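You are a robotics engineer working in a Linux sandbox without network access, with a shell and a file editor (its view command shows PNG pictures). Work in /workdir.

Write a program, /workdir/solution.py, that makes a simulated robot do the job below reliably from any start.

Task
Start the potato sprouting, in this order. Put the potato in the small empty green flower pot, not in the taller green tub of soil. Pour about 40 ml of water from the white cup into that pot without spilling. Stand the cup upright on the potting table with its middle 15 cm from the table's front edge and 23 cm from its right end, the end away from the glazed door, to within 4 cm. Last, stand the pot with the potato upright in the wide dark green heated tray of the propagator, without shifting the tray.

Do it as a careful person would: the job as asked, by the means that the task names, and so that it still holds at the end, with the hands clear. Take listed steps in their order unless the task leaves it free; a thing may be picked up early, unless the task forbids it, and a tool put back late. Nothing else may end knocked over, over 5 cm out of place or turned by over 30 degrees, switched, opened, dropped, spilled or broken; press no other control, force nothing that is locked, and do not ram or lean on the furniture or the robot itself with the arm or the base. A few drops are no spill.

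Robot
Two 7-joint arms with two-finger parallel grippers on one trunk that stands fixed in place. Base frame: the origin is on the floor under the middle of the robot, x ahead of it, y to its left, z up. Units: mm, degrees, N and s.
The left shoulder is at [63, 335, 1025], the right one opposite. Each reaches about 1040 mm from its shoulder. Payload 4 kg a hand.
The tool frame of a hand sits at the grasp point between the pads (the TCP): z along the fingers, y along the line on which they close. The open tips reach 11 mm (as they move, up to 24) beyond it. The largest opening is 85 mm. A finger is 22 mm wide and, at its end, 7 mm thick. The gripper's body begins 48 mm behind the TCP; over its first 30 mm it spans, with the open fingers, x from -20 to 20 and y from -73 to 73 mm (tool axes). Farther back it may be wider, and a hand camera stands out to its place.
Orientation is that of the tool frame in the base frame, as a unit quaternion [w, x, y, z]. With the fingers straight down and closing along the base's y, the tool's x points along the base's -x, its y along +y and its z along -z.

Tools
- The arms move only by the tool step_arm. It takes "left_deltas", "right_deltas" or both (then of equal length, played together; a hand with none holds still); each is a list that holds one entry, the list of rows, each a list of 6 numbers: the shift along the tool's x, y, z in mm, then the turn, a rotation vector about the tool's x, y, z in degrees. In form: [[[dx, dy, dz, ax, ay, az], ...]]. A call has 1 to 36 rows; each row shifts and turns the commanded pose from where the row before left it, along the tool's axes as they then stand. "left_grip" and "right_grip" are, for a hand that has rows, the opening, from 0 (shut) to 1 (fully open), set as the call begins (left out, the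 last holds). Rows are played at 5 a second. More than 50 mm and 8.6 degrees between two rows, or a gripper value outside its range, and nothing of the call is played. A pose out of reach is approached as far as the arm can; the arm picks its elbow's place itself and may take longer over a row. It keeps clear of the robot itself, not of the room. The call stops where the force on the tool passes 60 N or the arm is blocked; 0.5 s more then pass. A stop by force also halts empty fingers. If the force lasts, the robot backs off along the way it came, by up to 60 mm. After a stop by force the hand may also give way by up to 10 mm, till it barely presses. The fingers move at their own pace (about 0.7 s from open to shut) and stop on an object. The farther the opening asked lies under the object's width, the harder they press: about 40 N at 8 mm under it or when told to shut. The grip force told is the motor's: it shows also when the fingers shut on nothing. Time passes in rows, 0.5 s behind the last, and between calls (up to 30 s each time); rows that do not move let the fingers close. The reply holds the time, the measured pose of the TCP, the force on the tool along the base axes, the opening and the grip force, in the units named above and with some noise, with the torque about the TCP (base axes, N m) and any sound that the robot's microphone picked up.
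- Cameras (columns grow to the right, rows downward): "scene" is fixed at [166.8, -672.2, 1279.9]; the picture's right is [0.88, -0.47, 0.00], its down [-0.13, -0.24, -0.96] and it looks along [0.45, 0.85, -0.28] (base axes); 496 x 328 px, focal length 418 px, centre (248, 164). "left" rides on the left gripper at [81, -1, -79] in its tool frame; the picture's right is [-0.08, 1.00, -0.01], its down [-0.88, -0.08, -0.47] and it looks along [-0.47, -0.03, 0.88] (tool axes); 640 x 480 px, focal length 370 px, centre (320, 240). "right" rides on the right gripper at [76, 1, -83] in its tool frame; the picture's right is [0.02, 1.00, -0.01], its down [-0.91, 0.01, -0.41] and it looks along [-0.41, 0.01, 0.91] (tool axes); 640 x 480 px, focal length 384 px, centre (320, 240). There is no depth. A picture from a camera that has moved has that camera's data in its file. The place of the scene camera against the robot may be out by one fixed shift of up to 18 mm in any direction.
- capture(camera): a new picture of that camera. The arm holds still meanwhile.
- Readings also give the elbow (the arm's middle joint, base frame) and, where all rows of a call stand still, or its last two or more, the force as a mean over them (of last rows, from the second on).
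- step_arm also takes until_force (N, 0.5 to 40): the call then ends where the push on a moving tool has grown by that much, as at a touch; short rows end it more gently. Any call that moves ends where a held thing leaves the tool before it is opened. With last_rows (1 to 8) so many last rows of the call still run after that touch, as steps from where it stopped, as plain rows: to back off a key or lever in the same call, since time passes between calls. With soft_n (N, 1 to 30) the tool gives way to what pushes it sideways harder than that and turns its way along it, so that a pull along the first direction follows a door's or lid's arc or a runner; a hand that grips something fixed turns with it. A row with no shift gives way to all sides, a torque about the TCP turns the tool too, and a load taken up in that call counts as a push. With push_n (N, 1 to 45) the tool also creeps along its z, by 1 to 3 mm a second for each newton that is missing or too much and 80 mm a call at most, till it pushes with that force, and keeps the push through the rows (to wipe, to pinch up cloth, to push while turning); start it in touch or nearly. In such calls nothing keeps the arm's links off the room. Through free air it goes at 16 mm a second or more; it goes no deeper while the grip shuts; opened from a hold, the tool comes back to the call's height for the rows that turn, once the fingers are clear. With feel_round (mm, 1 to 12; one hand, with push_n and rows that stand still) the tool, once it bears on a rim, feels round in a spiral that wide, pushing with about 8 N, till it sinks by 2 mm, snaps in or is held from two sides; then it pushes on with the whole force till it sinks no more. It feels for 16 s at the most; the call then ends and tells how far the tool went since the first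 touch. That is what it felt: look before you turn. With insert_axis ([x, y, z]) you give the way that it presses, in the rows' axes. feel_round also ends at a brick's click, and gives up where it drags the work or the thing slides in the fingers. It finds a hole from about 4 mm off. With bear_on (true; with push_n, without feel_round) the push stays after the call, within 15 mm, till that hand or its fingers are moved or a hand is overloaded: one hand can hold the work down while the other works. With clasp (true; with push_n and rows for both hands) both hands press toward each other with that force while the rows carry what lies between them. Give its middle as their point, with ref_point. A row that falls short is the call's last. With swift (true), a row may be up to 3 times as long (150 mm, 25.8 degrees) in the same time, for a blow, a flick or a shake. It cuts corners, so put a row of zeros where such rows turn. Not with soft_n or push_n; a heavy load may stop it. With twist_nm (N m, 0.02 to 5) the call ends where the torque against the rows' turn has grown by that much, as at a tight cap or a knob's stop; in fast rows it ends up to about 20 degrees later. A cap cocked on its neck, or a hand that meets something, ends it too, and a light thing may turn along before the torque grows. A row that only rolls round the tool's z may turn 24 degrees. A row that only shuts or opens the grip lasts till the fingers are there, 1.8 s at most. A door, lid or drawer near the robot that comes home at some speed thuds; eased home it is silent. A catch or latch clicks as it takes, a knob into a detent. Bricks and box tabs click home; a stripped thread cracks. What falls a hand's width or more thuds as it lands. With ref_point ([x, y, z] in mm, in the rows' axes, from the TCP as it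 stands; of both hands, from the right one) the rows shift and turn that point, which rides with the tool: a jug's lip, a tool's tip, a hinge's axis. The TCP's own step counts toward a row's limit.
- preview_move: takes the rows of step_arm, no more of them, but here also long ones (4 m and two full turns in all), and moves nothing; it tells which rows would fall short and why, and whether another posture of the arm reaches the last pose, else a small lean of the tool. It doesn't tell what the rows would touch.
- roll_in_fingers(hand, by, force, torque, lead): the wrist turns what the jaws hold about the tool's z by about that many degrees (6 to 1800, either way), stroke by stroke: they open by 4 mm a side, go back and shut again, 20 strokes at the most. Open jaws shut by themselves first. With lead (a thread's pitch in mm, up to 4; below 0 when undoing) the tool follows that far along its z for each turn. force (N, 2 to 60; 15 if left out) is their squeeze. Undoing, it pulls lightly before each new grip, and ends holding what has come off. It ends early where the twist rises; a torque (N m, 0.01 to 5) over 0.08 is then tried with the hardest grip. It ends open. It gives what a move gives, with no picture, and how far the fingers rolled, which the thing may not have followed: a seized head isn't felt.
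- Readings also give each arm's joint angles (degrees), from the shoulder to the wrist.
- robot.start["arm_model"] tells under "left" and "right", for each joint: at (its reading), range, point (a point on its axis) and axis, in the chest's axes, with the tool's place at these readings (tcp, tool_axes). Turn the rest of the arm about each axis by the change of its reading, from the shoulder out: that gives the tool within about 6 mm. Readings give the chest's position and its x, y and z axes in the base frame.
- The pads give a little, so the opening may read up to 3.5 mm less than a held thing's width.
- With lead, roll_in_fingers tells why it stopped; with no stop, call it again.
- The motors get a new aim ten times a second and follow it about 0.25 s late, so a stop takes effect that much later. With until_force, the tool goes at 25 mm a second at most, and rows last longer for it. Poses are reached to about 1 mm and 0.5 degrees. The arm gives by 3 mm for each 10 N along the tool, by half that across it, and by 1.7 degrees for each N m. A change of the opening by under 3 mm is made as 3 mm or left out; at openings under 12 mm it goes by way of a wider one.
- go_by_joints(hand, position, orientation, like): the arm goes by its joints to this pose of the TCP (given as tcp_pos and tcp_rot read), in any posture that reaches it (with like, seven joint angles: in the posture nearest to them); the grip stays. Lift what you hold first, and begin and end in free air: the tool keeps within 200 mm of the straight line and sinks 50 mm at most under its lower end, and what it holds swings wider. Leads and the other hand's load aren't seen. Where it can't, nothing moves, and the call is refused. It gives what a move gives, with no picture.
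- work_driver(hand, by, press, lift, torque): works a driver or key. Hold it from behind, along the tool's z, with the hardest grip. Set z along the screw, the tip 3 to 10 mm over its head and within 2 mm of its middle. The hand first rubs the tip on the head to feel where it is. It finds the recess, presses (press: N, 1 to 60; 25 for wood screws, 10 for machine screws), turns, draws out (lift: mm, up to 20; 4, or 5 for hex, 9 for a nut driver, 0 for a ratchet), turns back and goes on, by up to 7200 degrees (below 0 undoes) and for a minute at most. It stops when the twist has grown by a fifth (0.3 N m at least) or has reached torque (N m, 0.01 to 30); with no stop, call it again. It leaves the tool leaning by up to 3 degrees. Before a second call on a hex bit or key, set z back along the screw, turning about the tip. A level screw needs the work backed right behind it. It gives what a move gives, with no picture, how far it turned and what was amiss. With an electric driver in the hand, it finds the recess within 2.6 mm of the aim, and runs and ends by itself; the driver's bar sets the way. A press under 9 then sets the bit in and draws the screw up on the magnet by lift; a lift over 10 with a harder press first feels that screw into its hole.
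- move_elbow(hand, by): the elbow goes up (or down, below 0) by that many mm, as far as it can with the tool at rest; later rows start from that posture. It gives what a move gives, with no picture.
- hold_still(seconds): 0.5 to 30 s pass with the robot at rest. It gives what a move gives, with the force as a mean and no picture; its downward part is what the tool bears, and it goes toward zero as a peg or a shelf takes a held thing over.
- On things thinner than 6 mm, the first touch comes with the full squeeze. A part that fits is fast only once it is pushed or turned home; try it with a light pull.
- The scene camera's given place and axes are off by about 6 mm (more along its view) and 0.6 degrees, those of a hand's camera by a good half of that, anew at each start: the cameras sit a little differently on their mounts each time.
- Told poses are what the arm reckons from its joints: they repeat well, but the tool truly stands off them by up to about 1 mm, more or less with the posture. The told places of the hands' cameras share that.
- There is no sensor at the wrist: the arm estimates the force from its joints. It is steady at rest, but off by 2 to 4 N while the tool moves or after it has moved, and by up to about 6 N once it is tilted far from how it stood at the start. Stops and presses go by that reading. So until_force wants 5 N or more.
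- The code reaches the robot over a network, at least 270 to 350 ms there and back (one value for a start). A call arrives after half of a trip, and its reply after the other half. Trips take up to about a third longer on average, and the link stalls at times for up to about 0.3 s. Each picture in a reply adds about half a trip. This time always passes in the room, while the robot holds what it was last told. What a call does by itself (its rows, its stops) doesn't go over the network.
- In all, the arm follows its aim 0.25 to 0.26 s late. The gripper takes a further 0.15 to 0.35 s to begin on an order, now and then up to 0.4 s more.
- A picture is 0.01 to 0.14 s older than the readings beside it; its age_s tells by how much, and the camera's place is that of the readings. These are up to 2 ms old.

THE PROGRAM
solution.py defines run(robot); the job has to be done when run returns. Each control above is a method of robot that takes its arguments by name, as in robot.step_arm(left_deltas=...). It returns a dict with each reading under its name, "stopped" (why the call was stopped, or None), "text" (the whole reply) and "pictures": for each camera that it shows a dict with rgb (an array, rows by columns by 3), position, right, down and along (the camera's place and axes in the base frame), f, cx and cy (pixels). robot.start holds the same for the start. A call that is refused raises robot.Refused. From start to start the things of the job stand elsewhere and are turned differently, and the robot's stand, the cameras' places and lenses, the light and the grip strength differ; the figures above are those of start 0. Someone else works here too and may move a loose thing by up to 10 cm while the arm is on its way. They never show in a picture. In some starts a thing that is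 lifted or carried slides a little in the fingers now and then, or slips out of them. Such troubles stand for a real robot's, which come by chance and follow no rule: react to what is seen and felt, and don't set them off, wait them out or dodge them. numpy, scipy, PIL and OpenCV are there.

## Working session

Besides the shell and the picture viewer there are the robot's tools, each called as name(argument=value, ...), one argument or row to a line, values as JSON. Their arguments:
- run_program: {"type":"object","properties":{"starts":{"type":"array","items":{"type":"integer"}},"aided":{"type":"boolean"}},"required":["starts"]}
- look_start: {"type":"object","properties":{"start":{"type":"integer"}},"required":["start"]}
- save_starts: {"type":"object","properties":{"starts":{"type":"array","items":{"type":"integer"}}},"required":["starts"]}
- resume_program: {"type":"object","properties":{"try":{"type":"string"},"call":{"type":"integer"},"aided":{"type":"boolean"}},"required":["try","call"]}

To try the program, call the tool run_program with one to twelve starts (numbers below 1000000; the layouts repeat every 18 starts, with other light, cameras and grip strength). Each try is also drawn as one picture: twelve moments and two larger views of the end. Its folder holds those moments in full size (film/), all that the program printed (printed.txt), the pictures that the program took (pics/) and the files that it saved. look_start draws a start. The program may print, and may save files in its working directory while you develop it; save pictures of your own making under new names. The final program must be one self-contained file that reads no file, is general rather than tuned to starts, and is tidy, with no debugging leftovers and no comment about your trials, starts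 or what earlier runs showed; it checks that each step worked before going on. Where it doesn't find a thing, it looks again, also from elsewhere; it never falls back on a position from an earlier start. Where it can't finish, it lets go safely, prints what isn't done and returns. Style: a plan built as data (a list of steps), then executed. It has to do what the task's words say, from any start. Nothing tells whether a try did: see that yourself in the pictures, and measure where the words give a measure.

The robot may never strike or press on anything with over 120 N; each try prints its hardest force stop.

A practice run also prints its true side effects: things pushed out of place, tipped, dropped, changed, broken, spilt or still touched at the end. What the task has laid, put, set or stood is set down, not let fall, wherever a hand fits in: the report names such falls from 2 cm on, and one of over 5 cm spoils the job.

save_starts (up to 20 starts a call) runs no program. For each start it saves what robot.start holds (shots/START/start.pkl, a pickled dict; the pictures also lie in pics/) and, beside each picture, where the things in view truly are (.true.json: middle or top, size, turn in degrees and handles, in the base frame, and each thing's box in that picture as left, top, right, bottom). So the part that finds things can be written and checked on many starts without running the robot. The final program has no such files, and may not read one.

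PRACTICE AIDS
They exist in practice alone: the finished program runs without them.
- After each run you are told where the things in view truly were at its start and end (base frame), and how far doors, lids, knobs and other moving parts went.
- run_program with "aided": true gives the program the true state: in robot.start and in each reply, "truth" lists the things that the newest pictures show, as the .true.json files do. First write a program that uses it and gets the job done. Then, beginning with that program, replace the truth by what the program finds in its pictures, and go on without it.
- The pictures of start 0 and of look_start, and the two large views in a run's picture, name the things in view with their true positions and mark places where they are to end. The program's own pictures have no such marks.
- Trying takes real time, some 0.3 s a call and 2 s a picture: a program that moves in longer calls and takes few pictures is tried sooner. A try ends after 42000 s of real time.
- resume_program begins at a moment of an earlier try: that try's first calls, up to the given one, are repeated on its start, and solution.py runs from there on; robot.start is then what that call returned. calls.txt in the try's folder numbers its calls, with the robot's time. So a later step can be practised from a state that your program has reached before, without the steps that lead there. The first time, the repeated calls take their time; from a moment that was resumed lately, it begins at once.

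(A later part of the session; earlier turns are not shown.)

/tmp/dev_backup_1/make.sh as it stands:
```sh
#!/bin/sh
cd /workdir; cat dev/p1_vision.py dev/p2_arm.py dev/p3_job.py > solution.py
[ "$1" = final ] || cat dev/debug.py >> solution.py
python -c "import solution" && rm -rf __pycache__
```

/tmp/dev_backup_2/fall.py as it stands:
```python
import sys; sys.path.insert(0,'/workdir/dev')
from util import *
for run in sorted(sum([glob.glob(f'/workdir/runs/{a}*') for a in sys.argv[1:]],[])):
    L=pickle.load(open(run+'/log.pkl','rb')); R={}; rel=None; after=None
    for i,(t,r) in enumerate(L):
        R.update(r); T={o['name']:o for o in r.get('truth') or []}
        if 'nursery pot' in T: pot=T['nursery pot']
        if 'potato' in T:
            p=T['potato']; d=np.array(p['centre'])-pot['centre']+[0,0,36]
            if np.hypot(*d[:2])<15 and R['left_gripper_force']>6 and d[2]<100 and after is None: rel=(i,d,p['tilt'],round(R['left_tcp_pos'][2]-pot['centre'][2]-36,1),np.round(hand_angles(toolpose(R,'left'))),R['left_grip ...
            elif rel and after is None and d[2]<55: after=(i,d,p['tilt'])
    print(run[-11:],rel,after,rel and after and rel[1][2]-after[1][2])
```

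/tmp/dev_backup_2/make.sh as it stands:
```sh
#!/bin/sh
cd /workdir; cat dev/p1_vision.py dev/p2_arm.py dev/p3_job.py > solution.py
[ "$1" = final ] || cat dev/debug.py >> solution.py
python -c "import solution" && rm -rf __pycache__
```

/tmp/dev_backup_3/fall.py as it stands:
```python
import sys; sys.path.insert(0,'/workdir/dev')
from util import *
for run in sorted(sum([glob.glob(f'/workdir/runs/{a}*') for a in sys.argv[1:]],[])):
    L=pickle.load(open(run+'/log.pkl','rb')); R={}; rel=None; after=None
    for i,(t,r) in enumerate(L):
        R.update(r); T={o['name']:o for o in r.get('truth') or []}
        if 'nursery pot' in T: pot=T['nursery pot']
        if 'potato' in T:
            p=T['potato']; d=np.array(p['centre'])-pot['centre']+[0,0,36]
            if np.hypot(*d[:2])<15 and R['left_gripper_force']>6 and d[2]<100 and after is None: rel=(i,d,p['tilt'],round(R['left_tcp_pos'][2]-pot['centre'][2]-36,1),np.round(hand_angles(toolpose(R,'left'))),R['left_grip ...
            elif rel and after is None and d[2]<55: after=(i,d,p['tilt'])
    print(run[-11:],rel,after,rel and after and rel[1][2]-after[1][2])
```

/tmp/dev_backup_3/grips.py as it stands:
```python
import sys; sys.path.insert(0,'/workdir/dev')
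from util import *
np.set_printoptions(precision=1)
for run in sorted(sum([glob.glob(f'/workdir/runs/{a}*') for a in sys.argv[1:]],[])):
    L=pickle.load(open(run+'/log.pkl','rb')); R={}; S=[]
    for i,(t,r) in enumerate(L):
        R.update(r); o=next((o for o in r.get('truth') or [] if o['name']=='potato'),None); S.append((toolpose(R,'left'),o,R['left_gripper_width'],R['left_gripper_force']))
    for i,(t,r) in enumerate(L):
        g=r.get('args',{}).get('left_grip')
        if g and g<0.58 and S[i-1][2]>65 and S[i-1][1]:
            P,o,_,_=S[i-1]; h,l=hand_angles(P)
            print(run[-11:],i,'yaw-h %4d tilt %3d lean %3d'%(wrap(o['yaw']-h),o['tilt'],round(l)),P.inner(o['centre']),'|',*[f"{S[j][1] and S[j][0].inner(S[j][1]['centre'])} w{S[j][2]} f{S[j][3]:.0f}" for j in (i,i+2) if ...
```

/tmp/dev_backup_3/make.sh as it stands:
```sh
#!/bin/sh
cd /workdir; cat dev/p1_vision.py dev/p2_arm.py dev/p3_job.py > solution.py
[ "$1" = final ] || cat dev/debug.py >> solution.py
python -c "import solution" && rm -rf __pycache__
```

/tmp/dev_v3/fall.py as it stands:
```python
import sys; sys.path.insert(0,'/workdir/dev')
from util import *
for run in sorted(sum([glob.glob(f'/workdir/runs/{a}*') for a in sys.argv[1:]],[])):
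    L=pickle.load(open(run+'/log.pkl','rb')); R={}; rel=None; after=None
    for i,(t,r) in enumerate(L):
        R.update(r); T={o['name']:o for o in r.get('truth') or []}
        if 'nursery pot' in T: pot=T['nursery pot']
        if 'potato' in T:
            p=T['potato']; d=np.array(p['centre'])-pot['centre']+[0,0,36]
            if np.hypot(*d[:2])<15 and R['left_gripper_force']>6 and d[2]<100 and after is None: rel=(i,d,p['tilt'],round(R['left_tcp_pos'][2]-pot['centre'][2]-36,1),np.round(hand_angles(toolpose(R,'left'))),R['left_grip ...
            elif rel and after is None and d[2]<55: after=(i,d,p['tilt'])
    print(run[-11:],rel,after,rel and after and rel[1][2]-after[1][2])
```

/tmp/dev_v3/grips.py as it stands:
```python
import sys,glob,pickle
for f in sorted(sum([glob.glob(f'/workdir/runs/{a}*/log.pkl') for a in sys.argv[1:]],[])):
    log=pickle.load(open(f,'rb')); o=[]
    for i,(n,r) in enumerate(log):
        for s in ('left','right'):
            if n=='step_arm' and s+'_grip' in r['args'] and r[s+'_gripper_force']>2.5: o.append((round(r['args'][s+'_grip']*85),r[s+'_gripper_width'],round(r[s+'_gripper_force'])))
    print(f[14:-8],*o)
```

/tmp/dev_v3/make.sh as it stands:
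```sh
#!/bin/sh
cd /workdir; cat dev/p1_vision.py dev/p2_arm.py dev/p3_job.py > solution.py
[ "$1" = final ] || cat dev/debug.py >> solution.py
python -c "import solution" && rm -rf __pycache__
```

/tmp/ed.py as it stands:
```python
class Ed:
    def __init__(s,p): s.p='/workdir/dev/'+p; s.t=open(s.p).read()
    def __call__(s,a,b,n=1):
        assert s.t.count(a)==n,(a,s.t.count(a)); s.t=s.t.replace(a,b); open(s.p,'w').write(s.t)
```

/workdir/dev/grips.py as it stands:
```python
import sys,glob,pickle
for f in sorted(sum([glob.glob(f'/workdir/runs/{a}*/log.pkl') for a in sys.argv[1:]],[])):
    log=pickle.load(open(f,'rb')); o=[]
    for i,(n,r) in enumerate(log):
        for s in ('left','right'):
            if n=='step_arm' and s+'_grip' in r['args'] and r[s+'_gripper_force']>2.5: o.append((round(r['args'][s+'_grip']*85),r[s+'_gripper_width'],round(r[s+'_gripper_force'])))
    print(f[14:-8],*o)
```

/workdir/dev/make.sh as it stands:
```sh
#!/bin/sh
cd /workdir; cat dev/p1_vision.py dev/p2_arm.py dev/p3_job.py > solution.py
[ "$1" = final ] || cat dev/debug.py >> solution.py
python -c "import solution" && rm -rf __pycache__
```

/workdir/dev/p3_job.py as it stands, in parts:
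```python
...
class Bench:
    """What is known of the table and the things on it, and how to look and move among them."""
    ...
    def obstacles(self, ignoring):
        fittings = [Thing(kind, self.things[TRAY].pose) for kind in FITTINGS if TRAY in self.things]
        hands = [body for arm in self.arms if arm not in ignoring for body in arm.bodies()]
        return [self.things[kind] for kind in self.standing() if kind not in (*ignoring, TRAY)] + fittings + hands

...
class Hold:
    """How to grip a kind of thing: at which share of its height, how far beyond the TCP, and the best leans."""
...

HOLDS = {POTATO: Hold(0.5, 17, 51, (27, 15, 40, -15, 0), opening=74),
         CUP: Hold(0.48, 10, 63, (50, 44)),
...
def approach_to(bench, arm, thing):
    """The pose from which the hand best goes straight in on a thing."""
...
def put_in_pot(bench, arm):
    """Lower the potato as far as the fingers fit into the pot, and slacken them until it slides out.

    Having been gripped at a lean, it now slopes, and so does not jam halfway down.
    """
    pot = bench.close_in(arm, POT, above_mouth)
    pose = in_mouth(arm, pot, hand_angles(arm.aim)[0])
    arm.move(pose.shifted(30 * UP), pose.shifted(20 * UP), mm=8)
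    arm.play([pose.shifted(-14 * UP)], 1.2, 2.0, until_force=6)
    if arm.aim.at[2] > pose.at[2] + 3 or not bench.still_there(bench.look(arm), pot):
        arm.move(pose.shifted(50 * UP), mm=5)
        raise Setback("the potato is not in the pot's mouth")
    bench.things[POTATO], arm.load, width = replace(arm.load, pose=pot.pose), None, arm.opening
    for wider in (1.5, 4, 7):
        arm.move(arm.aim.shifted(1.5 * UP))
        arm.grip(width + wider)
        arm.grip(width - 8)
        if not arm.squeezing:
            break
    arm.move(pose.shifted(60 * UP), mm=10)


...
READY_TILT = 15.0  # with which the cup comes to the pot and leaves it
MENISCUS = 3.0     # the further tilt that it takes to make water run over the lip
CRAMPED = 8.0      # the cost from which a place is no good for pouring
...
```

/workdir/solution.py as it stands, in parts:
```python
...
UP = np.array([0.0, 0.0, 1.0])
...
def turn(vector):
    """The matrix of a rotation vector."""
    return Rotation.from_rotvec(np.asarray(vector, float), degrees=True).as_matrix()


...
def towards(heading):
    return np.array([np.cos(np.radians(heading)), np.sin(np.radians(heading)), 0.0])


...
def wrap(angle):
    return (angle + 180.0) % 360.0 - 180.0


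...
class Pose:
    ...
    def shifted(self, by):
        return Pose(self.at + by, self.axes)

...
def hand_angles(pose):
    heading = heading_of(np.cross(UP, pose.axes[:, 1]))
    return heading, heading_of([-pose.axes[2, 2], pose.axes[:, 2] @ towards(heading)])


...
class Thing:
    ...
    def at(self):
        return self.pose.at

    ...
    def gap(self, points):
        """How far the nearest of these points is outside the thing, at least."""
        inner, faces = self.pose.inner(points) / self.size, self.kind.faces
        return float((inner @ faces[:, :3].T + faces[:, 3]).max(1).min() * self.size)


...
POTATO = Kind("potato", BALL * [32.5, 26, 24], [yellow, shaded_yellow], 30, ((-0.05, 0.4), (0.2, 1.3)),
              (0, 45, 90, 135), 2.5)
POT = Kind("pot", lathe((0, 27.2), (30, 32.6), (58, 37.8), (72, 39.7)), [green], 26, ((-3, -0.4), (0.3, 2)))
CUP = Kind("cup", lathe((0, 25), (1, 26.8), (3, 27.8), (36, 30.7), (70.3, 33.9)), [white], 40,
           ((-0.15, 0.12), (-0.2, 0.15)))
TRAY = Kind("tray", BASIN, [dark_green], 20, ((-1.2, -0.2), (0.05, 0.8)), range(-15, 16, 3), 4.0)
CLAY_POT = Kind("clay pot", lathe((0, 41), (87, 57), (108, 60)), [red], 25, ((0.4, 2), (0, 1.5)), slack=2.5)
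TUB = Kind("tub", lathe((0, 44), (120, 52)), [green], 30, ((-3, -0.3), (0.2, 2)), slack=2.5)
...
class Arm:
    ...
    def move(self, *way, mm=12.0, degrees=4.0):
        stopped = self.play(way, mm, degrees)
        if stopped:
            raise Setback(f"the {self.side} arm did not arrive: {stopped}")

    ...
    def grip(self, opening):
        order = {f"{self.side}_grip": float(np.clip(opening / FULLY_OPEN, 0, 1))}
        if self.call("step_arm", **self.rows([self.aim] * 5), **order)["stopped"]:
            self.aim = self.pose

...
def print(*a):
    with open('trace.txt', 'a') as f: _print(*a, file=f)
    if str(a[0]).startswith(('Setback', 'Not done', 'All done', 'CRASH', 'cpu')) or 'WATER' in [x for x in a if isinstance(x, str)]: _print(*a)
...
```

run_program(
  starts=[1034,1036,1041,1042,1027,1030,315,316],
  aided=true,
)

```text
start 1034: the program ran to its end; ended at 82 s after 43 calls; force stops 0; side effects: none; picture: runs/066_start1034/film.png
truly, at the start (base frame, mm): potato middle [375.0, 259.0, 914.0], turned 101.0 degrees; nursery pot middle [419.0, 107.0, 926.0], turned 138.0 degrees; degreaser cup middle [461.0, -68.0, 926.0], turned 59.0 degrees; potting table top top [431.0, 68.0, 891.0], turned -87.0 degrees; propagator tray top [671.0, 78.0, 894.0], turned -87.0 degrees; grow light switch middle [633.0, -53.0, 1233.0], turned to -14.0 degrees (shut -14.0, open 14.0); clay pot middle [450.0, 438.0, 944.0], turned -93.0 degrees; propagator heat dial middle [545.0, 173.0, 916.0], turned to 0.0 degrees (shut 0.0, open 180.0); heated propagator middle [681.0, 79.0, 1068.0], turned -87.0 degrees; tub of potting soil middle [672.0, 471.0, 951.0], turned -128.0 degrees; key safe door middle [744.0, 459.0, 1293.0],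 turned to 0.0 degrees (shut 0.0, open 110.0)
truly, at the end (base frame, mm): potato middle [418.0, 115.0, 922.0], turned 142.0 degrees; nursery pot middle [421.0, 114.0, 926.0], turned 135.0 degrees; degreaser cup middle [461.0, -68.0, 926.0], turned 59.0 degrees; propagator tray top [671.0, 78.0, 894.0], turned -87.0 degrees; propagator heat dial middle [545.0, 173.0, 916.0], turned to 0.0 degrees (shut 0.0, open 180.0); clay pot middle [450.0, 438.0, 944.0], turned -93.0 degrees; heated propagator middle [681.0, 79.0, 1068.0], turned -87.0 degrees; grow light switch middle [633.0, -53.0, 1233.0], turned to -14.0 degrees (shut -14.0, open 14.0); garden rag middle [687.0, -297.0, 892.0], its own corners [[596.0, -259.0, 891.0], [596.0, -260.0, 893.0], [774.0, -256.0, 893.0], [774.0, -254.0, 891.0]], 57% lying open
truly, parts that move: grow light switch turns from -14 (shut) to 14 (open) degrees: -14 at the start, -14 to -14 on the way, -14 at the end; propagator heat dial turns from 0 (shut) to 180 (open) degrees: 0 at the start, 0 to 0 on the way, 0 at the end; key safe door turns from 0 (shut) to 110 (open) degrees: 0 at the start, 0 to 0 on the way, 0 at the end
cpu 8 #43 t81 water [] z [888.9]

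start 1036: the program ran to its end; ended at 71 s after 40 calls; force stops 0; side effects: none; picture: runs/066_start1036/film.png
truly, at the start (base frame, mm): potato middle [517.0, 204.0, 922.0], turned 165.0 degrees; nursery pot middle [480.0, 94.0, 935.0], turned -86.0 degrees; degreaser cup middle [519.0, -45.0, 934.0], turned -109.0 degrees; potting table top top [482.0, 64.0, 899.0], turned -86.0 degrees; propagator tray top [722.0, 81.0, 903.0], turned -86.0 degrees; grow light switch middle [688.0, -52.0, 1241.0], turned to -14.0 degrees (shut -14.0, open 14.0); propagator heat dial middle [593.0, 172.0, 925.0], turned to 0.0 degrees (shut 0.0, open 180.0); clay pot middle [491.0, 435.0, 953.0], turned -67.0 degrees; heated propagator middle [732.0, 81.0, 1076.0], turned -86.0 degrees
truly, at the end (base frame, mm): potato middle [475.0, 95.0, 930.0], turned -170.0 degrees; nursery pot middle [478.0, 97.0, 935.0], turned -87.0 degrees; degreaser cup middle [519.0, -45.0, 934.0], turned -109.0 degrees; potting table top top [482.0, 64.0, 899.0], turned -86.0 degrees; propagator tray top [722.0, 81.0, 903.0], turned -86.0 degrees; propagator heat dial middle [593.0, 172.0, 925.0], turned to 0.0 degrees (shut 0.0, open 180.0); heated propagator middle [732.0, 81.0, 1076.0], turned -86.0 degrees; clay pot middle [491.0, 435.0, 953.0], turned -67.0 degrees; grow light switch middle [688.0, -52.0, 1241.0], turned to -14.0 degrees (shut -14.0, open 14.0); garden rag middle [748.0, -294.0, 900.0], its own corners [[655.0, -259.0, 899.0], [656.0, -260.0, 901.0], [833.0, -251.0, 901.0], [834.0, -249.0, 899.0]], 57% lying open; chervil drawer middle [869.0, -608.0, 1244.0], slid to 0.0 (shut 0.0, open 115.0); cress drawer middle [869.0, -608.0, 1172.0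], slid to 0.0 (shut 0.0, open 115.0)
truly, parts that move: grow light switch turns from -14 (shut) to 14 (open) degrees: -14 at the start, -14 to -14 on the way, -14 at the end; propagator heat dial turns from 0 (shut) to 180 (open) degrees: 0 at the start, 0 to 0 on the way, 0 at the end; chervil drawer slides from 0 (shut) to 115 (open) mm: 0 at the start, 0 to 0 on the way, 0 at the end; cress drawer slides from 0 (shut) to 115 (open) mm: 0 at the start, 0 to 0 on the way, 0 at the end
cpu 8 #40 t69 water [] z [897.0]

start 1041: the program ran to its end; ended at 74 s after 40 calls; force stops 0; side effects: none; picture: runs/066_start1041/film.png
truly, at the start (base frame, mm): potato middle [510.0, 255.0, 926.0], turned 11.0 degrees; nursery pot middle [463.0, 93.0, 938.0], turned 133.0 degrees; degreaser cup middle [496.0, -62.0, 937.0], turned 90.0 degrees; potting table top top [480.0, 51.0, 902.0], turned -88.0 degrees; propagator tray top [720.0, 58.0, 906.0], turned -88.0 degrees; grow light switch middle [680.0, -73.0, 1244.0], turned to -14.0 degrees (shut -14.0, open 14.0); propagator heat dial middle [595.0, 154.0, 928.0], turned to 0.0 degrees (shut 0.0, open 180.0); clay pot middle [513.0, 428.0, 956.0], turned -120.0 degrees; heated propagator middle [730.0, 58.0, 1080.0], turned -88.0 degrees
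truly, at the end (base frame, mm): potato middle [461.0, 93.0, 933.0], turned -58.0 degrees; nursery pot middle [462.0, 93.0, 938.0], turned 127.0 degrees; degreaser cup middle [496.0, -62.0, 937.0], turned 90.0 degrees; propagator tray top [720.0, 58.0, 906.0], turned -88.0 degrees; propagator heat dial middle [595.0, 154.0, 928.0], turned to 0.0 degrees (shut 0.0, open 180.0); clay pot middle [513.0, 428.0, 956.0], turned -120.0 degrees; heated propagator middle [730.0, 58.0, 1080.0], turned -88.0 degrees; grow light switch middle [680.0, -73.0, 1244.0], turned to -14.0 degrees (shut -14.0, open 14.0); garden rag middle [731.0, -317.0, 904.0], its own corners [[640.0, -278.0, 903.0], [640.0, -279.0, 905.0], [818.0, -277.0, 905.0], [819.0, -276.0, 903.0]], 57% lying open; chervil drawer middle [840.0, -636.0, 1247.0], slid to 0.0 (shut 0.0, open 115.0); cress drawer middle [840.0, -636.0, 1175.0], slid to 0.0 (shut 0.0, open 115.0); tub of potting soil middle [719.0, 435.0, 962.0], turned -128.0 degrees; poppy drawer middle [840.0, -636.0, 1319.0], slid to 0.0 (shut 0.0, open 115.0)
truly, parts that move: grow light switch turns from -14 (shut) to 14 (open) degrees: -14 at the start, -14 to -14 on the way, -14 at the end; propagator heat dial turns from 0 (shut) to 180 (open) degrees: 0 at the start, 0 to 0 on the way, 0 at the end; chervil drawer slides from 0 (shut) to 115 (open) mm: 0 at the start, 0 to 0 on the way, 0 at the end; cress drawer slides from 0 (shut) to 115 (open) mm: 0 at the start, 0 to 0 on the way, 0 at the end; poppy drawer slides from 0 (shut) to 115 (open) mm: 0 at the start, 0 to 0 on the way, 0 at the end; key safe door turns from 0 (shut) to 110 (open) degrees: 0 at the start, 0 to 0 on the way, 0 at the end; third code wheel turns from 0 (shut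) to 240 (open) degrees: 0 at the start, 0 to 0 on the way, 0 at the end
cpu 8 #40 t73 water [] z [901.3]

start 1042: the program ran to its end; ended at 99 s after 54 calls; force stops 0; side effects: none; picture: runs/066_start1042/film.png
truly, at the start (base frame, mm): potato middle [541.0, 257.0, 931.0], turned -31.0 degrees; nursery pot middle [482.0, 25.0, 943.0], turned -146.0 degrees; degreaser cup middle [469.0, -114.0, 942.0], turned -94.0 degrees; potting table top top [477.0, 5.0, 907.0], turned -94.0 degrees; propagator tray top [716.0, -9.0, 911.0], turned -94.0 degrees; grow light switch middle [665.0, -136.0, 1249.0], turned to -14.0 degrees (shut -14.0, open 14.0); propagator heat dial middle [600.0, 98.0, 933.0], turned to 0.0 degrees (shut 0.0, open 180.0); clay pot middle [530.0, 397.0, 961.0], turned -87.0 degrees; heated propagator middle [726.0, -10.0, 1085.0], turned -94.0 degrees
truly, at the end (base frame, mm): potato middle [480.0, 24.0, 938.0], turned -13.0 degrees; nursery pot middle [481.0, 25.0, 943.0], turned -143.0 degrees; degreaser cup middle [469.0, -114.0, 942.0], turned -94.0 degrees; propagator tray top [716.0, -9.0, 911.0], turned -94.0 degrees; propagator heat dial middle [600.0, 98.0, 933.0], turned to 0.0 degrees (shut 0.0, open 180.0); heated propagator middle [726.0, -10.0, 1085.0], turned -94.0 degrees; grow light switch middle [665.0, -136.0, 1249.0], turned to -14.0 degrees (shut -14.0, open 14.0); clay pot middle [530.0, 397.0, 961.0], turned -87.0 degrees; garden rag middle [693.0, -384.0, 909.0], its own corners [[606.0, -337.0, 908.0], [606.0, -338.0, 910.0], [783.0, -352.0, 910.0], [784.0, -351.0, 908.0]], 57% lying open; heated propagator plug middle [867.0, -319.0, 1087.0], turned -94.0 degrees; chervil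 drawer middle [772.0, -712.0, 1252.0], slid to 0.0 (shut 0.0, open 115.0); cress drawer middle [772.0, -712.0, 1180.0], slid to 0.0 (shut 0.0, open 115.0)
truly, parts that move: grow light switch turns from -14 (shut) to 14 (open) degrees: -14 at the start, -14 to -14 on the way, -14 at the end; propagator heat dial turns from 0 (shut) to 180 (open) degrees: 0 at the start, 0 to 0 on the way, 0 at the end; chervil drawer slides from 0 (shut) to 115 (open) mm: 0 at the start, 0 to 0 on the way, 0 at the end; cress drawer slides from 0 (shut) to 115 (open) mm: 0 at the start, 0 to 0 on the way, 0 at the end; key safe door turns from 0 (shut) to 110 (open) degrees: 0 at the start, 0 to 0 on the way, 0 at the end
Setback: the potato is not in front of the fingers.
cpu 9 #54 t98 water [] z [905.8]

start 1027: the program ran to its end; ended at 72 s after 40 calls; force stops 0; side effects: none; picture: runs/066_start1027/film.png
truly, at the start (base frame, mm): potato middle [514.0, 216.0, 924.0], turned 77.0 degrees; nursery pot middle [460.0, 93.0, 936.0], turned 21.0 degrees; degreaser cup middle [505.0, -65.0, 936.0], turned -55.0 degrees; potting table top top [474.0, 53.0, 900.0], turned -86.0 degrees; propagator tray top [713.0, 68.0, 904.0], turned -86.0 degrees; grow light switch middle [678.0, -65.0, 1243.0], turned to -14.0 degrees (shut -14.0, open 14.0); propagator heat dial middle [585.0, 160.0, 926.0], turned to 0.0 degrees (shut 0.0, open 180.0); clay pot middle [489.0, 442.0, 954.0], turned -75.0 degrees; heated propagator middle [723.0, 68.0, 1078.0], turned -86.0 degrees
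truly, at the end (base frame, mm): potato middle [465.0, 96.0, 932.0], turned 108.0 degrees; nursery pot middle [464.0, 94.0, 936.0], turned 21.0 degrees; degreaser cup middle [505.0, -65.0, 936.0], turned -55.0 degrees; propagator tray top [713.0, 68.0, 904.0], turned -86.0 degrees; propagator heat dial middle [585.0, 160.0, 926.0], turned to 0.0 degrees (shut 0.0, open 180.0); heated propagator middle [723.0, 68.0, 1078.0], turned -86.0 degrees; clay pot middle [489.0, 442.0, 954.0], turned -75.0 degrees; grow light switch middle [678.0, -65.0, 1243.0], turned to -14.0 degrees (shut -14.0, open 14.0); garden rag middle [737.0, -307.0, 902.0], its own corners [[644.0, -271.0, 901.0], [645.0, -272.0, 903.0], [822.0, -264.0, 903.0], [823.0, -262.0, 901.0]], 57% lying open; chervil drawer middle [856.0, -622.0, 1246.0], slid to 0.0 (shut 0.0, open 115.0); cress drawer middle [856.0, -622.0, 1174.0], slid to 0.0 (shut 0.0, open 115.0); tub of potting soil middle [705.0, 446.0, 961.0], turned -60.0 degrees
truly, parts that move: grow light switch turns from -14 (shut) to 14 (open) degrees: -14 at the start, -14 to -14 on the way, -14 at the end; propagator heat dial turns from 0 (shut) to 180 (open) degrees: 0 at the start, 0 to 0 on the way, 0 at the end; chervil drawer slides from 0 (shut) to 115 (open) mm: 0 at the start, 0 to 0 on the way, 0 at the end; cress drawer slides from 0 (shut) to 115 (open) mm: 0 at the start, 0 to 0 on the way, 0 at the end
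cpu 8 #40 t70 water [] z [900.1]

start 1030: the program ran to its end; ended at 76 s after 40 calls; force stops 0; side effects: none; picture: runs/066_start1030/film.png
truly, at the start (base frame, mm): potato middle [514.0, 247.0, 928.0], turned -114.0 degrees; nursery pot middle [506.0, 30.0, 940.0], turned 141.0 degrees; degreaser cup middle [515.0, -138.0, 940.0], turned -93.0 degrees; potting table top top [521.0, -18.0, 904.0], turned -93.0 degrees; propagator tray top [761.0, -31.0, 908.0], turned -93.0 degrees; grow light switch middle [710.0, -159.0, 1247.0], turned to -14.0 degrees (shut -14.0, open 14.0); propagator heat dial middle [645.0, 75.0, 930.0], turned to 0.0 degrees (shut 0.0, open 180.0); clay pot middle [577.0, 353.0, 958.0], turned -125.0 degrees
truly, at the end (base frame, mm): potato middle [503.0, 31.0, 936.0], turned 150.0 degrees; nursery pot middle [505.0, 30.0, 940.0], turned 137.0 degrees; degreaser cup middle [515.0, -138.0, 940.0], turned -93.0 degrees; potting table top top [521.0, -18.0, 904.0], turned -93.0 degrees; propagator tray top [761.0, -31.0, 908.0], turned -93.0 degrees; propagator heat dial middle [645.0, 75.0, 930.0], turned to 0.0 degrees (shut 0.0, open 180.0); clay pot middle [577.0, 353.0, 958.0], turned -125.0 degrees; grow light switch middle [710.0, -159.0, 1247.0], turned to -14.0 degrees (shut -14.0, open 14.0); heated propagator middle [771.0, -32.0, 1082.0], turned -93.0 degrees; garden rag middle [740.0, -406.0, 906.0], its own corners [[653.0, -360.0, 905.0], [653.0, -361.0, 907.0], [830.0, -374.0, 907.0], [831.0, -372.0, 905.0]], 57% lying open
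truly, parts that move: grow light switch turns from -14 (shut) to 14 (open) degrees: -14 at the start, -14 to -14 on the way, -14 at the end; propagator heat dial turns from 0 (shut) to 180 (open) degrees: 0 at the start, 0 to 0 on the way, 0 at the end; key safe door turns from 0 (shut) to 110 (open) degrees: 0 at the start, 0 to 0 on the way, 0 at the end
cpu 8 #40 t75 water [] z [903.5]

start 315: the program ran to its end; ended at 76 s after 40 calls; force stops 0; side effects: none; picture: runs/066_start315/film.png
truly, at the start (base frame, mm): potato middle [489.0, 250.0, 920.0], turned -111.0 degrees; nursery pot middle [512.0, 35.0, 932.0], turned 41.0 degrees; degreaser cup middle [496.0, -144.0, 931.0], turned 49.0 degrees; potting table top top [499.0, -9.0, 896.0], turned -96.0 degrees; propagator tray top [737.0, -34.0, 900.0], turned -96.0 degrees; grow light switch middle [681.0, -158.0, 1238.0], turned to -14.0 degrees (shut -14.0, open 14.0); propagator heat dial middle [627.0, 79.0, 922.0], turned to 0.0 degrees (shut 0.0, open 180.0); clay pot middle [573.0, 375.0, 950.0], turned -126.0 degrees; heated propagator middle [747.0, -35.0, 1074.0], turned -96.0 degrees
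truly, at the end (base frame, mm): potato middle [510.0, 36.0, 929.0], turned 168.0 degrees; nursery pot middle [512.0, 34.0, 932.0], turned 38.0 degrees; degreaser cup middle [496.0, -144.0, 931.0], turned 49.0 degrees; propagator tray top [737.0, -34.0, 900.0], turned -96.0 degrees; propagator heat dial middle [627.0, 79.0, 922.0], turned to 0.0 degrees (shut 0.0, open 180.0); heated propagator middle [747.0, -35.0, 1074.0], turned -96.0 degrees; grow light switch middle [681.0, -158.0, 1238.0], turned to -14.0 degrees (shut -14.0, open 14.0); clay pot middle [573.0, 375.0, 950.0], turned -126.0 degrees; garden rag middle [698.0, -407.0, 898.0], its own corners [[613.0, -356.0, 897.0], [614.0, -358.0, 899.0], [790.0, -379.0, 899.0], [791.0, -377.0, 897.0]], 57% lying open; heated propagator plug middle [874.0, -350.0, 1076.0], turned -96.0 degrees; tub of potting soil middle [806.0, 331.0, 956.0], turned -118.0 degrees; chervil drawer middle [764.0, -738.0, 1241.0], slid to 0.0 (shut 0.0, open 115.0); cress drawer middle [764.0, -738.0, 1169.0], slid to 0.0 (shut 0.0, open 115.0); poppy drawer middle [764.0, -738.0, 1313.0], slid to 0.0 (shut 0.0, open 115.0)
truly, parts that move: grow light switch turns from -14 (shut) to 14 (open) degrees: -14 at the start, -14 to -14 on the way, -14 at the end; propagator heat dial turns from 0 (shut) to 180 (open) degrees: 0 at the start, 0 to 0 on the way, 0 at the end; chervil drawer slides from 0 (shut) to 115 (open) mm: 0 at the start, 0 to 0 on the way, 0 at the end; cress drawer slides from 0 (shut) to 115 (open) mm: 0 at the start, 0 to 0 on the way, 0 at the end; poppy drawer slides from 0 (shut) to 115 (open) mm: 0 at the start, 0 to 0 on the way, 0 at the end
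cpu 8 #40 t75 water [] z [894.2]

start 316: the program ran to its end; ended at 117 s after 62 calls; force stops 0; side effects: none; picture: runs/066_start316/film.png
truly, at the start (base frame, mm): potato middle [517.0, 204.0, 922.0], turned 165.0 degrees; nursery pot middle [480.0, 94.0, 935.0], turned -86.0 degrees; degreaser cup middle [519.0, -45.0, 934.0], turned -109.0 degrees; potting table top top [482.0, 64.0, 899.0], turned -86.0 degrees; propagator tray top [722.0, 81.0, 903.0], turned -86.0 degrees; clay pot middle [491.0, 435.0, 953.0], turned -67.0 degrees; propagator heat dial middle [593.0, 172.0, 925.0], turned to 0.0 degrees (shut 0.0, open 180.0); grow light switch middle [688.0, -52.0, 1241.0], turned to -14.0 degrees (shut -14.0, open 14.0); heated propagator middle [732.0, 81.0, 1076.0], turned -86.0 degrees
truly, at the end (base frame, mm): potato middle [474.0, 98.0, 937.0], turned 140.0 degrees; nursery pot middle [476.0, 95.0, 935.0], turned -97.0 degrees; degreaser cup middle [519.0, -45.0, 934.0], turned -109.0 degrees; potting table top top [482.0, 64.0, 899.0], turned -86.0 degrees; propagator tray top [722.0, 81.0, 903.0], turned -86.0 degrees; propagator heat dial middle [593.0, 172.0, 925.0], turned to 0.0 degrees (shut 0.0, open 180.0); heated propagator middle [732.0, 81.0, 1076.0], turned -86.0 degrees; clay pot middle [491.0, 435.0, 953.0], turned -67.0 degrees; grow light switch middle [688.0, -52.0, 1241.0], turned to -14.0 degrees (shut -14.0, open 14.0); chervil seed tin middle [829.0, -584.0, 1247.0], turned -84.0 degrees; cress seed tin middle [845.0, -577.0, 1175.0], turned -88.0 degrees; garden rag middle [748.0, -294.0, 900.0], its own corners [[655.0, -259.0, 899.0], [656.0, -260.0, 901.0], [833.0, -251.0, 901.0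], [834.0, -249.0, 899.0]], 57% lying open; chervil drawer middle [869.0, -608.0, 1244.0], slid to 0.0 (shut 0.0, open 115.0); cress drawer middle [869.0, -608.0, 1172.0], slid to 0.0 (shut 0.0, open 115.0)
truly, parts that move: propagator heat dial turns from 0 (shut) to 180 (open) degrees: 0 at the start, 0 to 0 on the way, 0 at the end; grow light switch turns from -14 (shut) to 14 (open) degrees: -14 at the start, -14 to -14 on the way, -14 at the end; chervil drawer slides from 0 (shut) to 115 (open) mm: 0 at the start, 0 to 0 on the way, 0 at the end; cress drawer slides from 0 (shut) to 115 (open) mm: 0 at the start, 0 to 0 on the way, 0 at the end; key safe door turns from 0 (shut) to 110 (open) degrees: 0 at the start, 0 to 0 on the way, 0 at the end
Setback: the potato slipped out of the fingers.
cpu 9 #62 t116 water [] z [896.6]
```

```bash
cd /workdir && python dev/fall.py 066; python dev/grips.py 066; sed -n '/== take/,$p' runs/066_start1042/trace.txt | cut -c1-170 | head -40; echo; sed -n '/== take/,$p' runs/066_start316/trace.txt | cut -c1-170 | head -60
```

```text
6_start1027 (34, array([ 0.,  0., 74.]), 28, 20.0, array([-30.,  -0.]), 52.4) (35, array([ 0.,  3., 32.]), 42) 42.0
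6_start1030 (34, array([ 0., -1., 69.]), 30, 16.0, array([-30.,  -0.]), 51.5) (35, array([-3.,  1., 32.]), 47) 37.0
6_start1034 (37, array([ 2., -1., 68.]), 22, 15.0, array([-30.,  -0.]), 52.8) (38, array([-2.,  1., 32.]), 42) 36.0
6_start1036 (34, array([-1.,  0., 76.]), 30, 20.0, array([-30.,   0.]), 53.2) (35, array([-3., -2., 31.]), 47) 45.0
6_start1041 (34, array([ 1.,  0., 70.]), 25, 15.7, array([-30.,   0.]), 52.7) (35, array([-1.,  1., 31.]), 45) 39.0
6_start1042 (48, array([-1.,  0., 69.]), 48, 15.3, array([-30.,  -0.]), 51.9) (49, array([-1., -1., 31.]), 45) 38.0
66_start315 (34, array([-1., -1., 69.]), 30, 16.0, array([-30.,  -0.]), 51.2) (35, array([-2.,  2., 33.]), 51) 36.0
66_start316 (56, array([-3.,  2., 70.]), 149, 15.6, array([-30.,  -0.]), 50.2) (57, array([-2.,  3., 38.]), 135) 32.0
066_start1027 (44, 52.4, 19) (38, 52.4, 24)
066_start1030 (45, 52.8, 33) (39, 52.8, 33)
066_start1034 (46, 52.8, 15) (39, 52.8, 26) (45, 52.8, 20)
066_start1036 (45, 54.1, 24) (40, 54.1, 23)
066_start1041 (45, 52.7, 29) (39, 52.7, 30)
066_start1042 (45, 51.9, 28) (38, 51.9, 42)
066_start315 (45, 52.8, 42) (39, 52.8, 42)
066_start316 (45, 54.1, 35) (40, 54.1, 34) (43, 50.2, 34) (36, 50.2, 34)
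#14 t29 == take
#17 t40 at left [539.0, 258.0, 1027.0] [-46.0, 0.0] J [-18, 32, -46, 77, 22, 80, 19] E 1385
#18 t40 see potato ([539.3, 258.2, 905.8], 1.023, 1.0, 28)
#20 t42 see potato None
Setback: the potato is not in front of the fingers.
#23 t50 at left [453.0, 47.0, 1056.0] [-36.0, 25.0] J [-5, 13, -48, 100, 16, 47, -13] E 1436
#24 t50 see cup ([468.5, -113.5, 905.8], 1.013, 0.99, 34)
#24 t50 see pot ([481.2, 25.7, 905.8], 1.005, 1.0, 70)
#25 t50 == take
#28 t57 at left [539.0, 258.0, 1027.0] [-44.0, 0.0] J [-18, 32, -45, 77, 22, 80, 18] E 1385
#29 t57 see potato ([494.1, 230.5, 905.8], 1.022, 1.0, 26)
#31 t61 at left [459.0, 257.0, 1017.0] [-37.0, 27.0] J [-61, 7, -63, 116, -14, 40, 45] E 1443
#32 t61 see potato ([494.2, 230.2, 905.8], 1.02, 1.0, 32)
#34 t63 see potato ([494.1, 230.2, 905.8], 1.019, 1.0, 28)
#36 t66 see potato ([494.5, 230.2, 905.8], 1.011, 0.98, 15)
#38 t69 see potato ([494.3, 229.6, 905.8], 1.006, 0.95, 14)
#41 t73 load [1.1, -0.2, 17.3] [25.7, -0.2, -51.2] 0.95 w 51.9 41.9
#41 t73 == put_in_pot
#43 t80 at left [480.0, 26.0, 1049.0] [-30.0, 0.0] J [14, 36, -44, 66, 24, 88, -22] E 1370
#44 t80 load [1.1, -0.2, 17.3] [25.7, -0.2, -51.2] 0.95 w 51.9 41.5
#44 t80 see cup ([468.5, -113.7, 905.8], 1.015, 0.92, 18)
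#44 t80 see pot ([481.3, 25.3, 905.8], 1.007, 0.97, 50)
   #46 ["stopped in row 25 (left hand): the force on the tool changed by as much as was asked; the commanded pose now lies on the row's line, as far along as the tool got
#47 t88 load [1.1, -0.2, 17.3] [25.7, -0.2, -51.2] 0.95 w 51.9 42.2
#47 t88 see pot ([481.8, 25.6, 905.8], 1.009, 0.98, 26)
#52 t98 at left [454.0, 46.0, 1056.0] [-36.0, 25.0] J [-5, 13, -50, 100, 17, 47, -14] E 1435
#53 t98 see potato ([475.3, 25.9, 905.8], 0.852, 0.9, 41)
#53 t98 see cup ([468.5, -113.6, 905.8], 1.014, 0.98, 36)
#53 t98 see pot ([480.1, 25.6, 905.8], 1.005, 1.0, 67)
Done: put the potato in the pot
cpu 9 #54 t98 water [] z [905.8]

#14 t28 == take
#17 t38 at left [486.0, 232.0, 1008.0] [-43.0, 27.0] J [-60, 29, -85, 112, 27, 42, 9] E 1394
#18 t38 see pot ([479.5, 92.2, 896.6], 1.017, 0.92, 30)
#18 t38 see potato ([517.6, 202.7, 896.6], 1.033, 1.0, 35)
#20 t40 see potato ([517.7, 203.1, 896.6], 1.029, 1.0, 30)
#22 t43 see potato ([517.5, 203.2, 896.6], 1.018, 0.98, 15)
#24 t46 see potato ([518.0, 203.7, 896.6], 1.025, 0.91, 13)
#27 t50 load [-0.1, -0.1, 17.3] [26.0, -0.1, -51.1] 0.91 w 54.1 33.8
#27 t50 == put_in_pot
   #29 ['stopped in row 5 (left hand): the held thing left the tool; the commanded pose is now the measured one']
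Setback: the potato slipped out of the fingers.
#32 t60 at left [449.0, 110.0, 1047.0] [-30.0, 25.0] J [-32, 12, -72, 107, 21, 45, -18] E 1437
#33 t60 see potato ([494.9, 278.9, 896.6], 1.021, 0.98, 22)
#33 t60 see cup ([518.2, -46.2, 896.6], 1.021, 0.97, 35)
#33 t60 see pot ([479.4, 93.2, 896.6], 1.007, 1.0, 54)
#34 t60 == take
#35 t65 at left [470.0, 410.0, 1217.0] [0.0, 15.0] J [-70, 16, -78, 71, 16, 90, -3] E 1431
#39 t76 at left [479.0, 238.0, 1008.0] [69.0, 27.0] J [47, 21, 21, 96, 21, 68, -104] E 1417
#40 t76 see potato ([496.2, 280.8, 896.6], 1.007, 1.0, 26)
#42 t78 see potato ([496.0, 281.0, 896.6], 0.999, 1.0, 26)
#44 t81 see potato ([496.2, 281.6, 896.6], 0.99, 0.98, 22)
#46 t84 see potato ([495.7, 281.8, 896.6], 0.987, 0.97, 26)
#49 t88 load [-0.1, -0.6, 17.3] [26.3, -0.2, -50.9] 0.97 w 50.2 33.9
#49 t88 == put_in_pot
#51 t97 at left [479.0, 93.0, 1041.0] [-30.0, 0.0] J [28, 24, -2, 77, 1, 79, 0] E 1408
#52 t97 load [-0.1, -0.6, 17.3] [26.3, -0.2, -50.9] 0.97 w 50.2 34.2
#52 t97 see pot ([479.7, 93.0, 896.6], 1.01, 0.83, 33)
   #54 ["stopped in row 24 (left hand): the force on the tool changed by as much as was asked; the commanded pose now lies on the row's line, as far along as the tool got
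#55 t106 load [-0.1, -0.6, 17.3] [26.3, -0.2, -50.9] 0.97 w 50.2 34.4
#55 t106 see pot ([479.6, 93.1, 896.6], 1.01, 0.94, 22)
#60 t116 at left [449.0, 111.0, 1047.0] [-30.0, 25.0] J [25, 3, -4, 109, 0, 43, 1] E 1445
#61 t116 see potato ([470.1, 98.7, 896.6], 0.929, 0.96, 49)
#61 t116 see cup ([518.5, -45.3, 896.6], 1.02, 0.96, 34)
#61 t116 see pot ([475.8, 94.7, 896.6], 1.007, 1.0, 54)
Done: put the potato in the pot
cpu 9 #62 t116 water [] z [896.6]
```

```bash
cd /workdir && python - <<'E'
import sys; sys.path.insert(0,'/tmp')
from ed import Ed
rep=Ed('p3_job.py')
rep("Hold(0.5, 17, 51,","Hold(0.5, 18, 51,")
rep('''    for wider in (1.5, 4, 7):
        arm.move(arm.aim.shifted(1.5 * UP))
        arm.grip(width + wider)
        arm.grip(width - 8)
        if not arm.squeezing:
            break
''','''    for wider in (0.7, 2.5, 5, 8):
        arm.grip(width + wider)
        arm.grip(width - 8)
        if not arm.squeezing:
            break
        arm.move(arm.aim.shifted(UP))
''')
rep("MENISCUS = 3.0 ","MENISCUS = 2.6 ")
E
sh dev/make.sh final; cat > dev/corner.py <<'E'
import sys; sys.path.insert(0,'/workdir'); sys.dont_write_bytecode=True
from solution import *
import solution as S, time
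class A(Arm):
    def __init__(s,side,at):
        s.side=side; s.outward=1 if side=='left' else -1; s.shoulder=np.array([63,335.*s.outward,1025]); s.load=None
        s.readings={side+'_tcp_pos':at,side+'_tcp_rot':[0,1,0,0],side+'_gripper_width':74}; s.aim=s.pose
l,r=A('left',[450,100,1100]),A('right',[470,-410,1220]); b=Bench([l,r]); z=b.height=899.
P=lambda x,y,a=0:Pose(np.array([x,y,z]),turn(a*UP))
b.things={POT:Thing(POT,P(480,94)),CUP:Thing(CUP,P(519,-45)),TRAY:Thing(TRAY,P(722,81,4)),CLAY_POT:Thing(CLAY_POT,P(491,435)),TUB:Thing(TUB,P(726,460))}
b.easiest=lambda arm,o:[min(o,key=lambda t:t[0]) if o else None]
rng=np.random.default_rng(0); n=bad=0; t0=time.time()
while n<150:
    a=rng.uniform(0,360); d=rng.uniform(0,130); yaw=rng.uniform(0,180); t=None
    for s in np.arange(0,d,2.):
        c=Thing(POTATO,P(*(np.array([517,204])+s*towards(a)[:2]),yaw))
        b.things.pop(POTATO,None)
        if min(o.gap(c.points) for o in b.obstacles([l,r]))<0: break
        t=c
    if not t: continue
    n+=1; b.things[POTATO]=t; o=approach_to(b,l,t)
    if o is None: bad+=1; print('none',t.at.round(),round(yaw))
    elif o[0]>4: h,le=hand_angles(o[1][0]); print('  ',t.at.round(),round(yaw),'cost',round(o[0],1),'askew',round(wrap(2*(h-yaw))/2),'lean',round(le))
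print(bad,n,time.time()-t0)
E
timeout 550 python dev/corner.py
```

```text
   [567. 217. 899.] 111 cost 4.8 askew 45 lean 27
   [572. 214. 899.] 3 cost 4.2 askew -15 lean 40
   [520. 138. 899.] 167 cost 4.4 askew 60 lean -15
   [540. 157. 899.] 149 cost 4.1 askew 45 lean 0
   [562. 222. 899.] 77 cost 4.4 askew -90 lean 27
   [552. 171. 899.] 120 cost 5.3 askew 60 lean 0
   [557. 199. 899.] 58 cost 4.5 askew 90 lean 27
   [575. 232. 899.] 134 cost 5.6 askew 30 lean 40
   [501. 150. 899.] 177 cost 4.6 askew 75 lean 15
   [571. 231. 899.] 77 cost 7.6 askew 90 lean 27
   [503. 148. 899.] 149 cost 4.1 askew -60 lean 27
   [562. 240. 899.] 71 cost 4.2 askew -90 lean 27
   [568. 120. 899.] 124 cost 4.9 askew 75 lean 15
   [552. 174. 899.] 64 cost 4.3 askew -45 lean 15
0 150 38.97143244743347
```

```bash
cd /workdir && sh dev/make.sh
```

```text
(no output)
```

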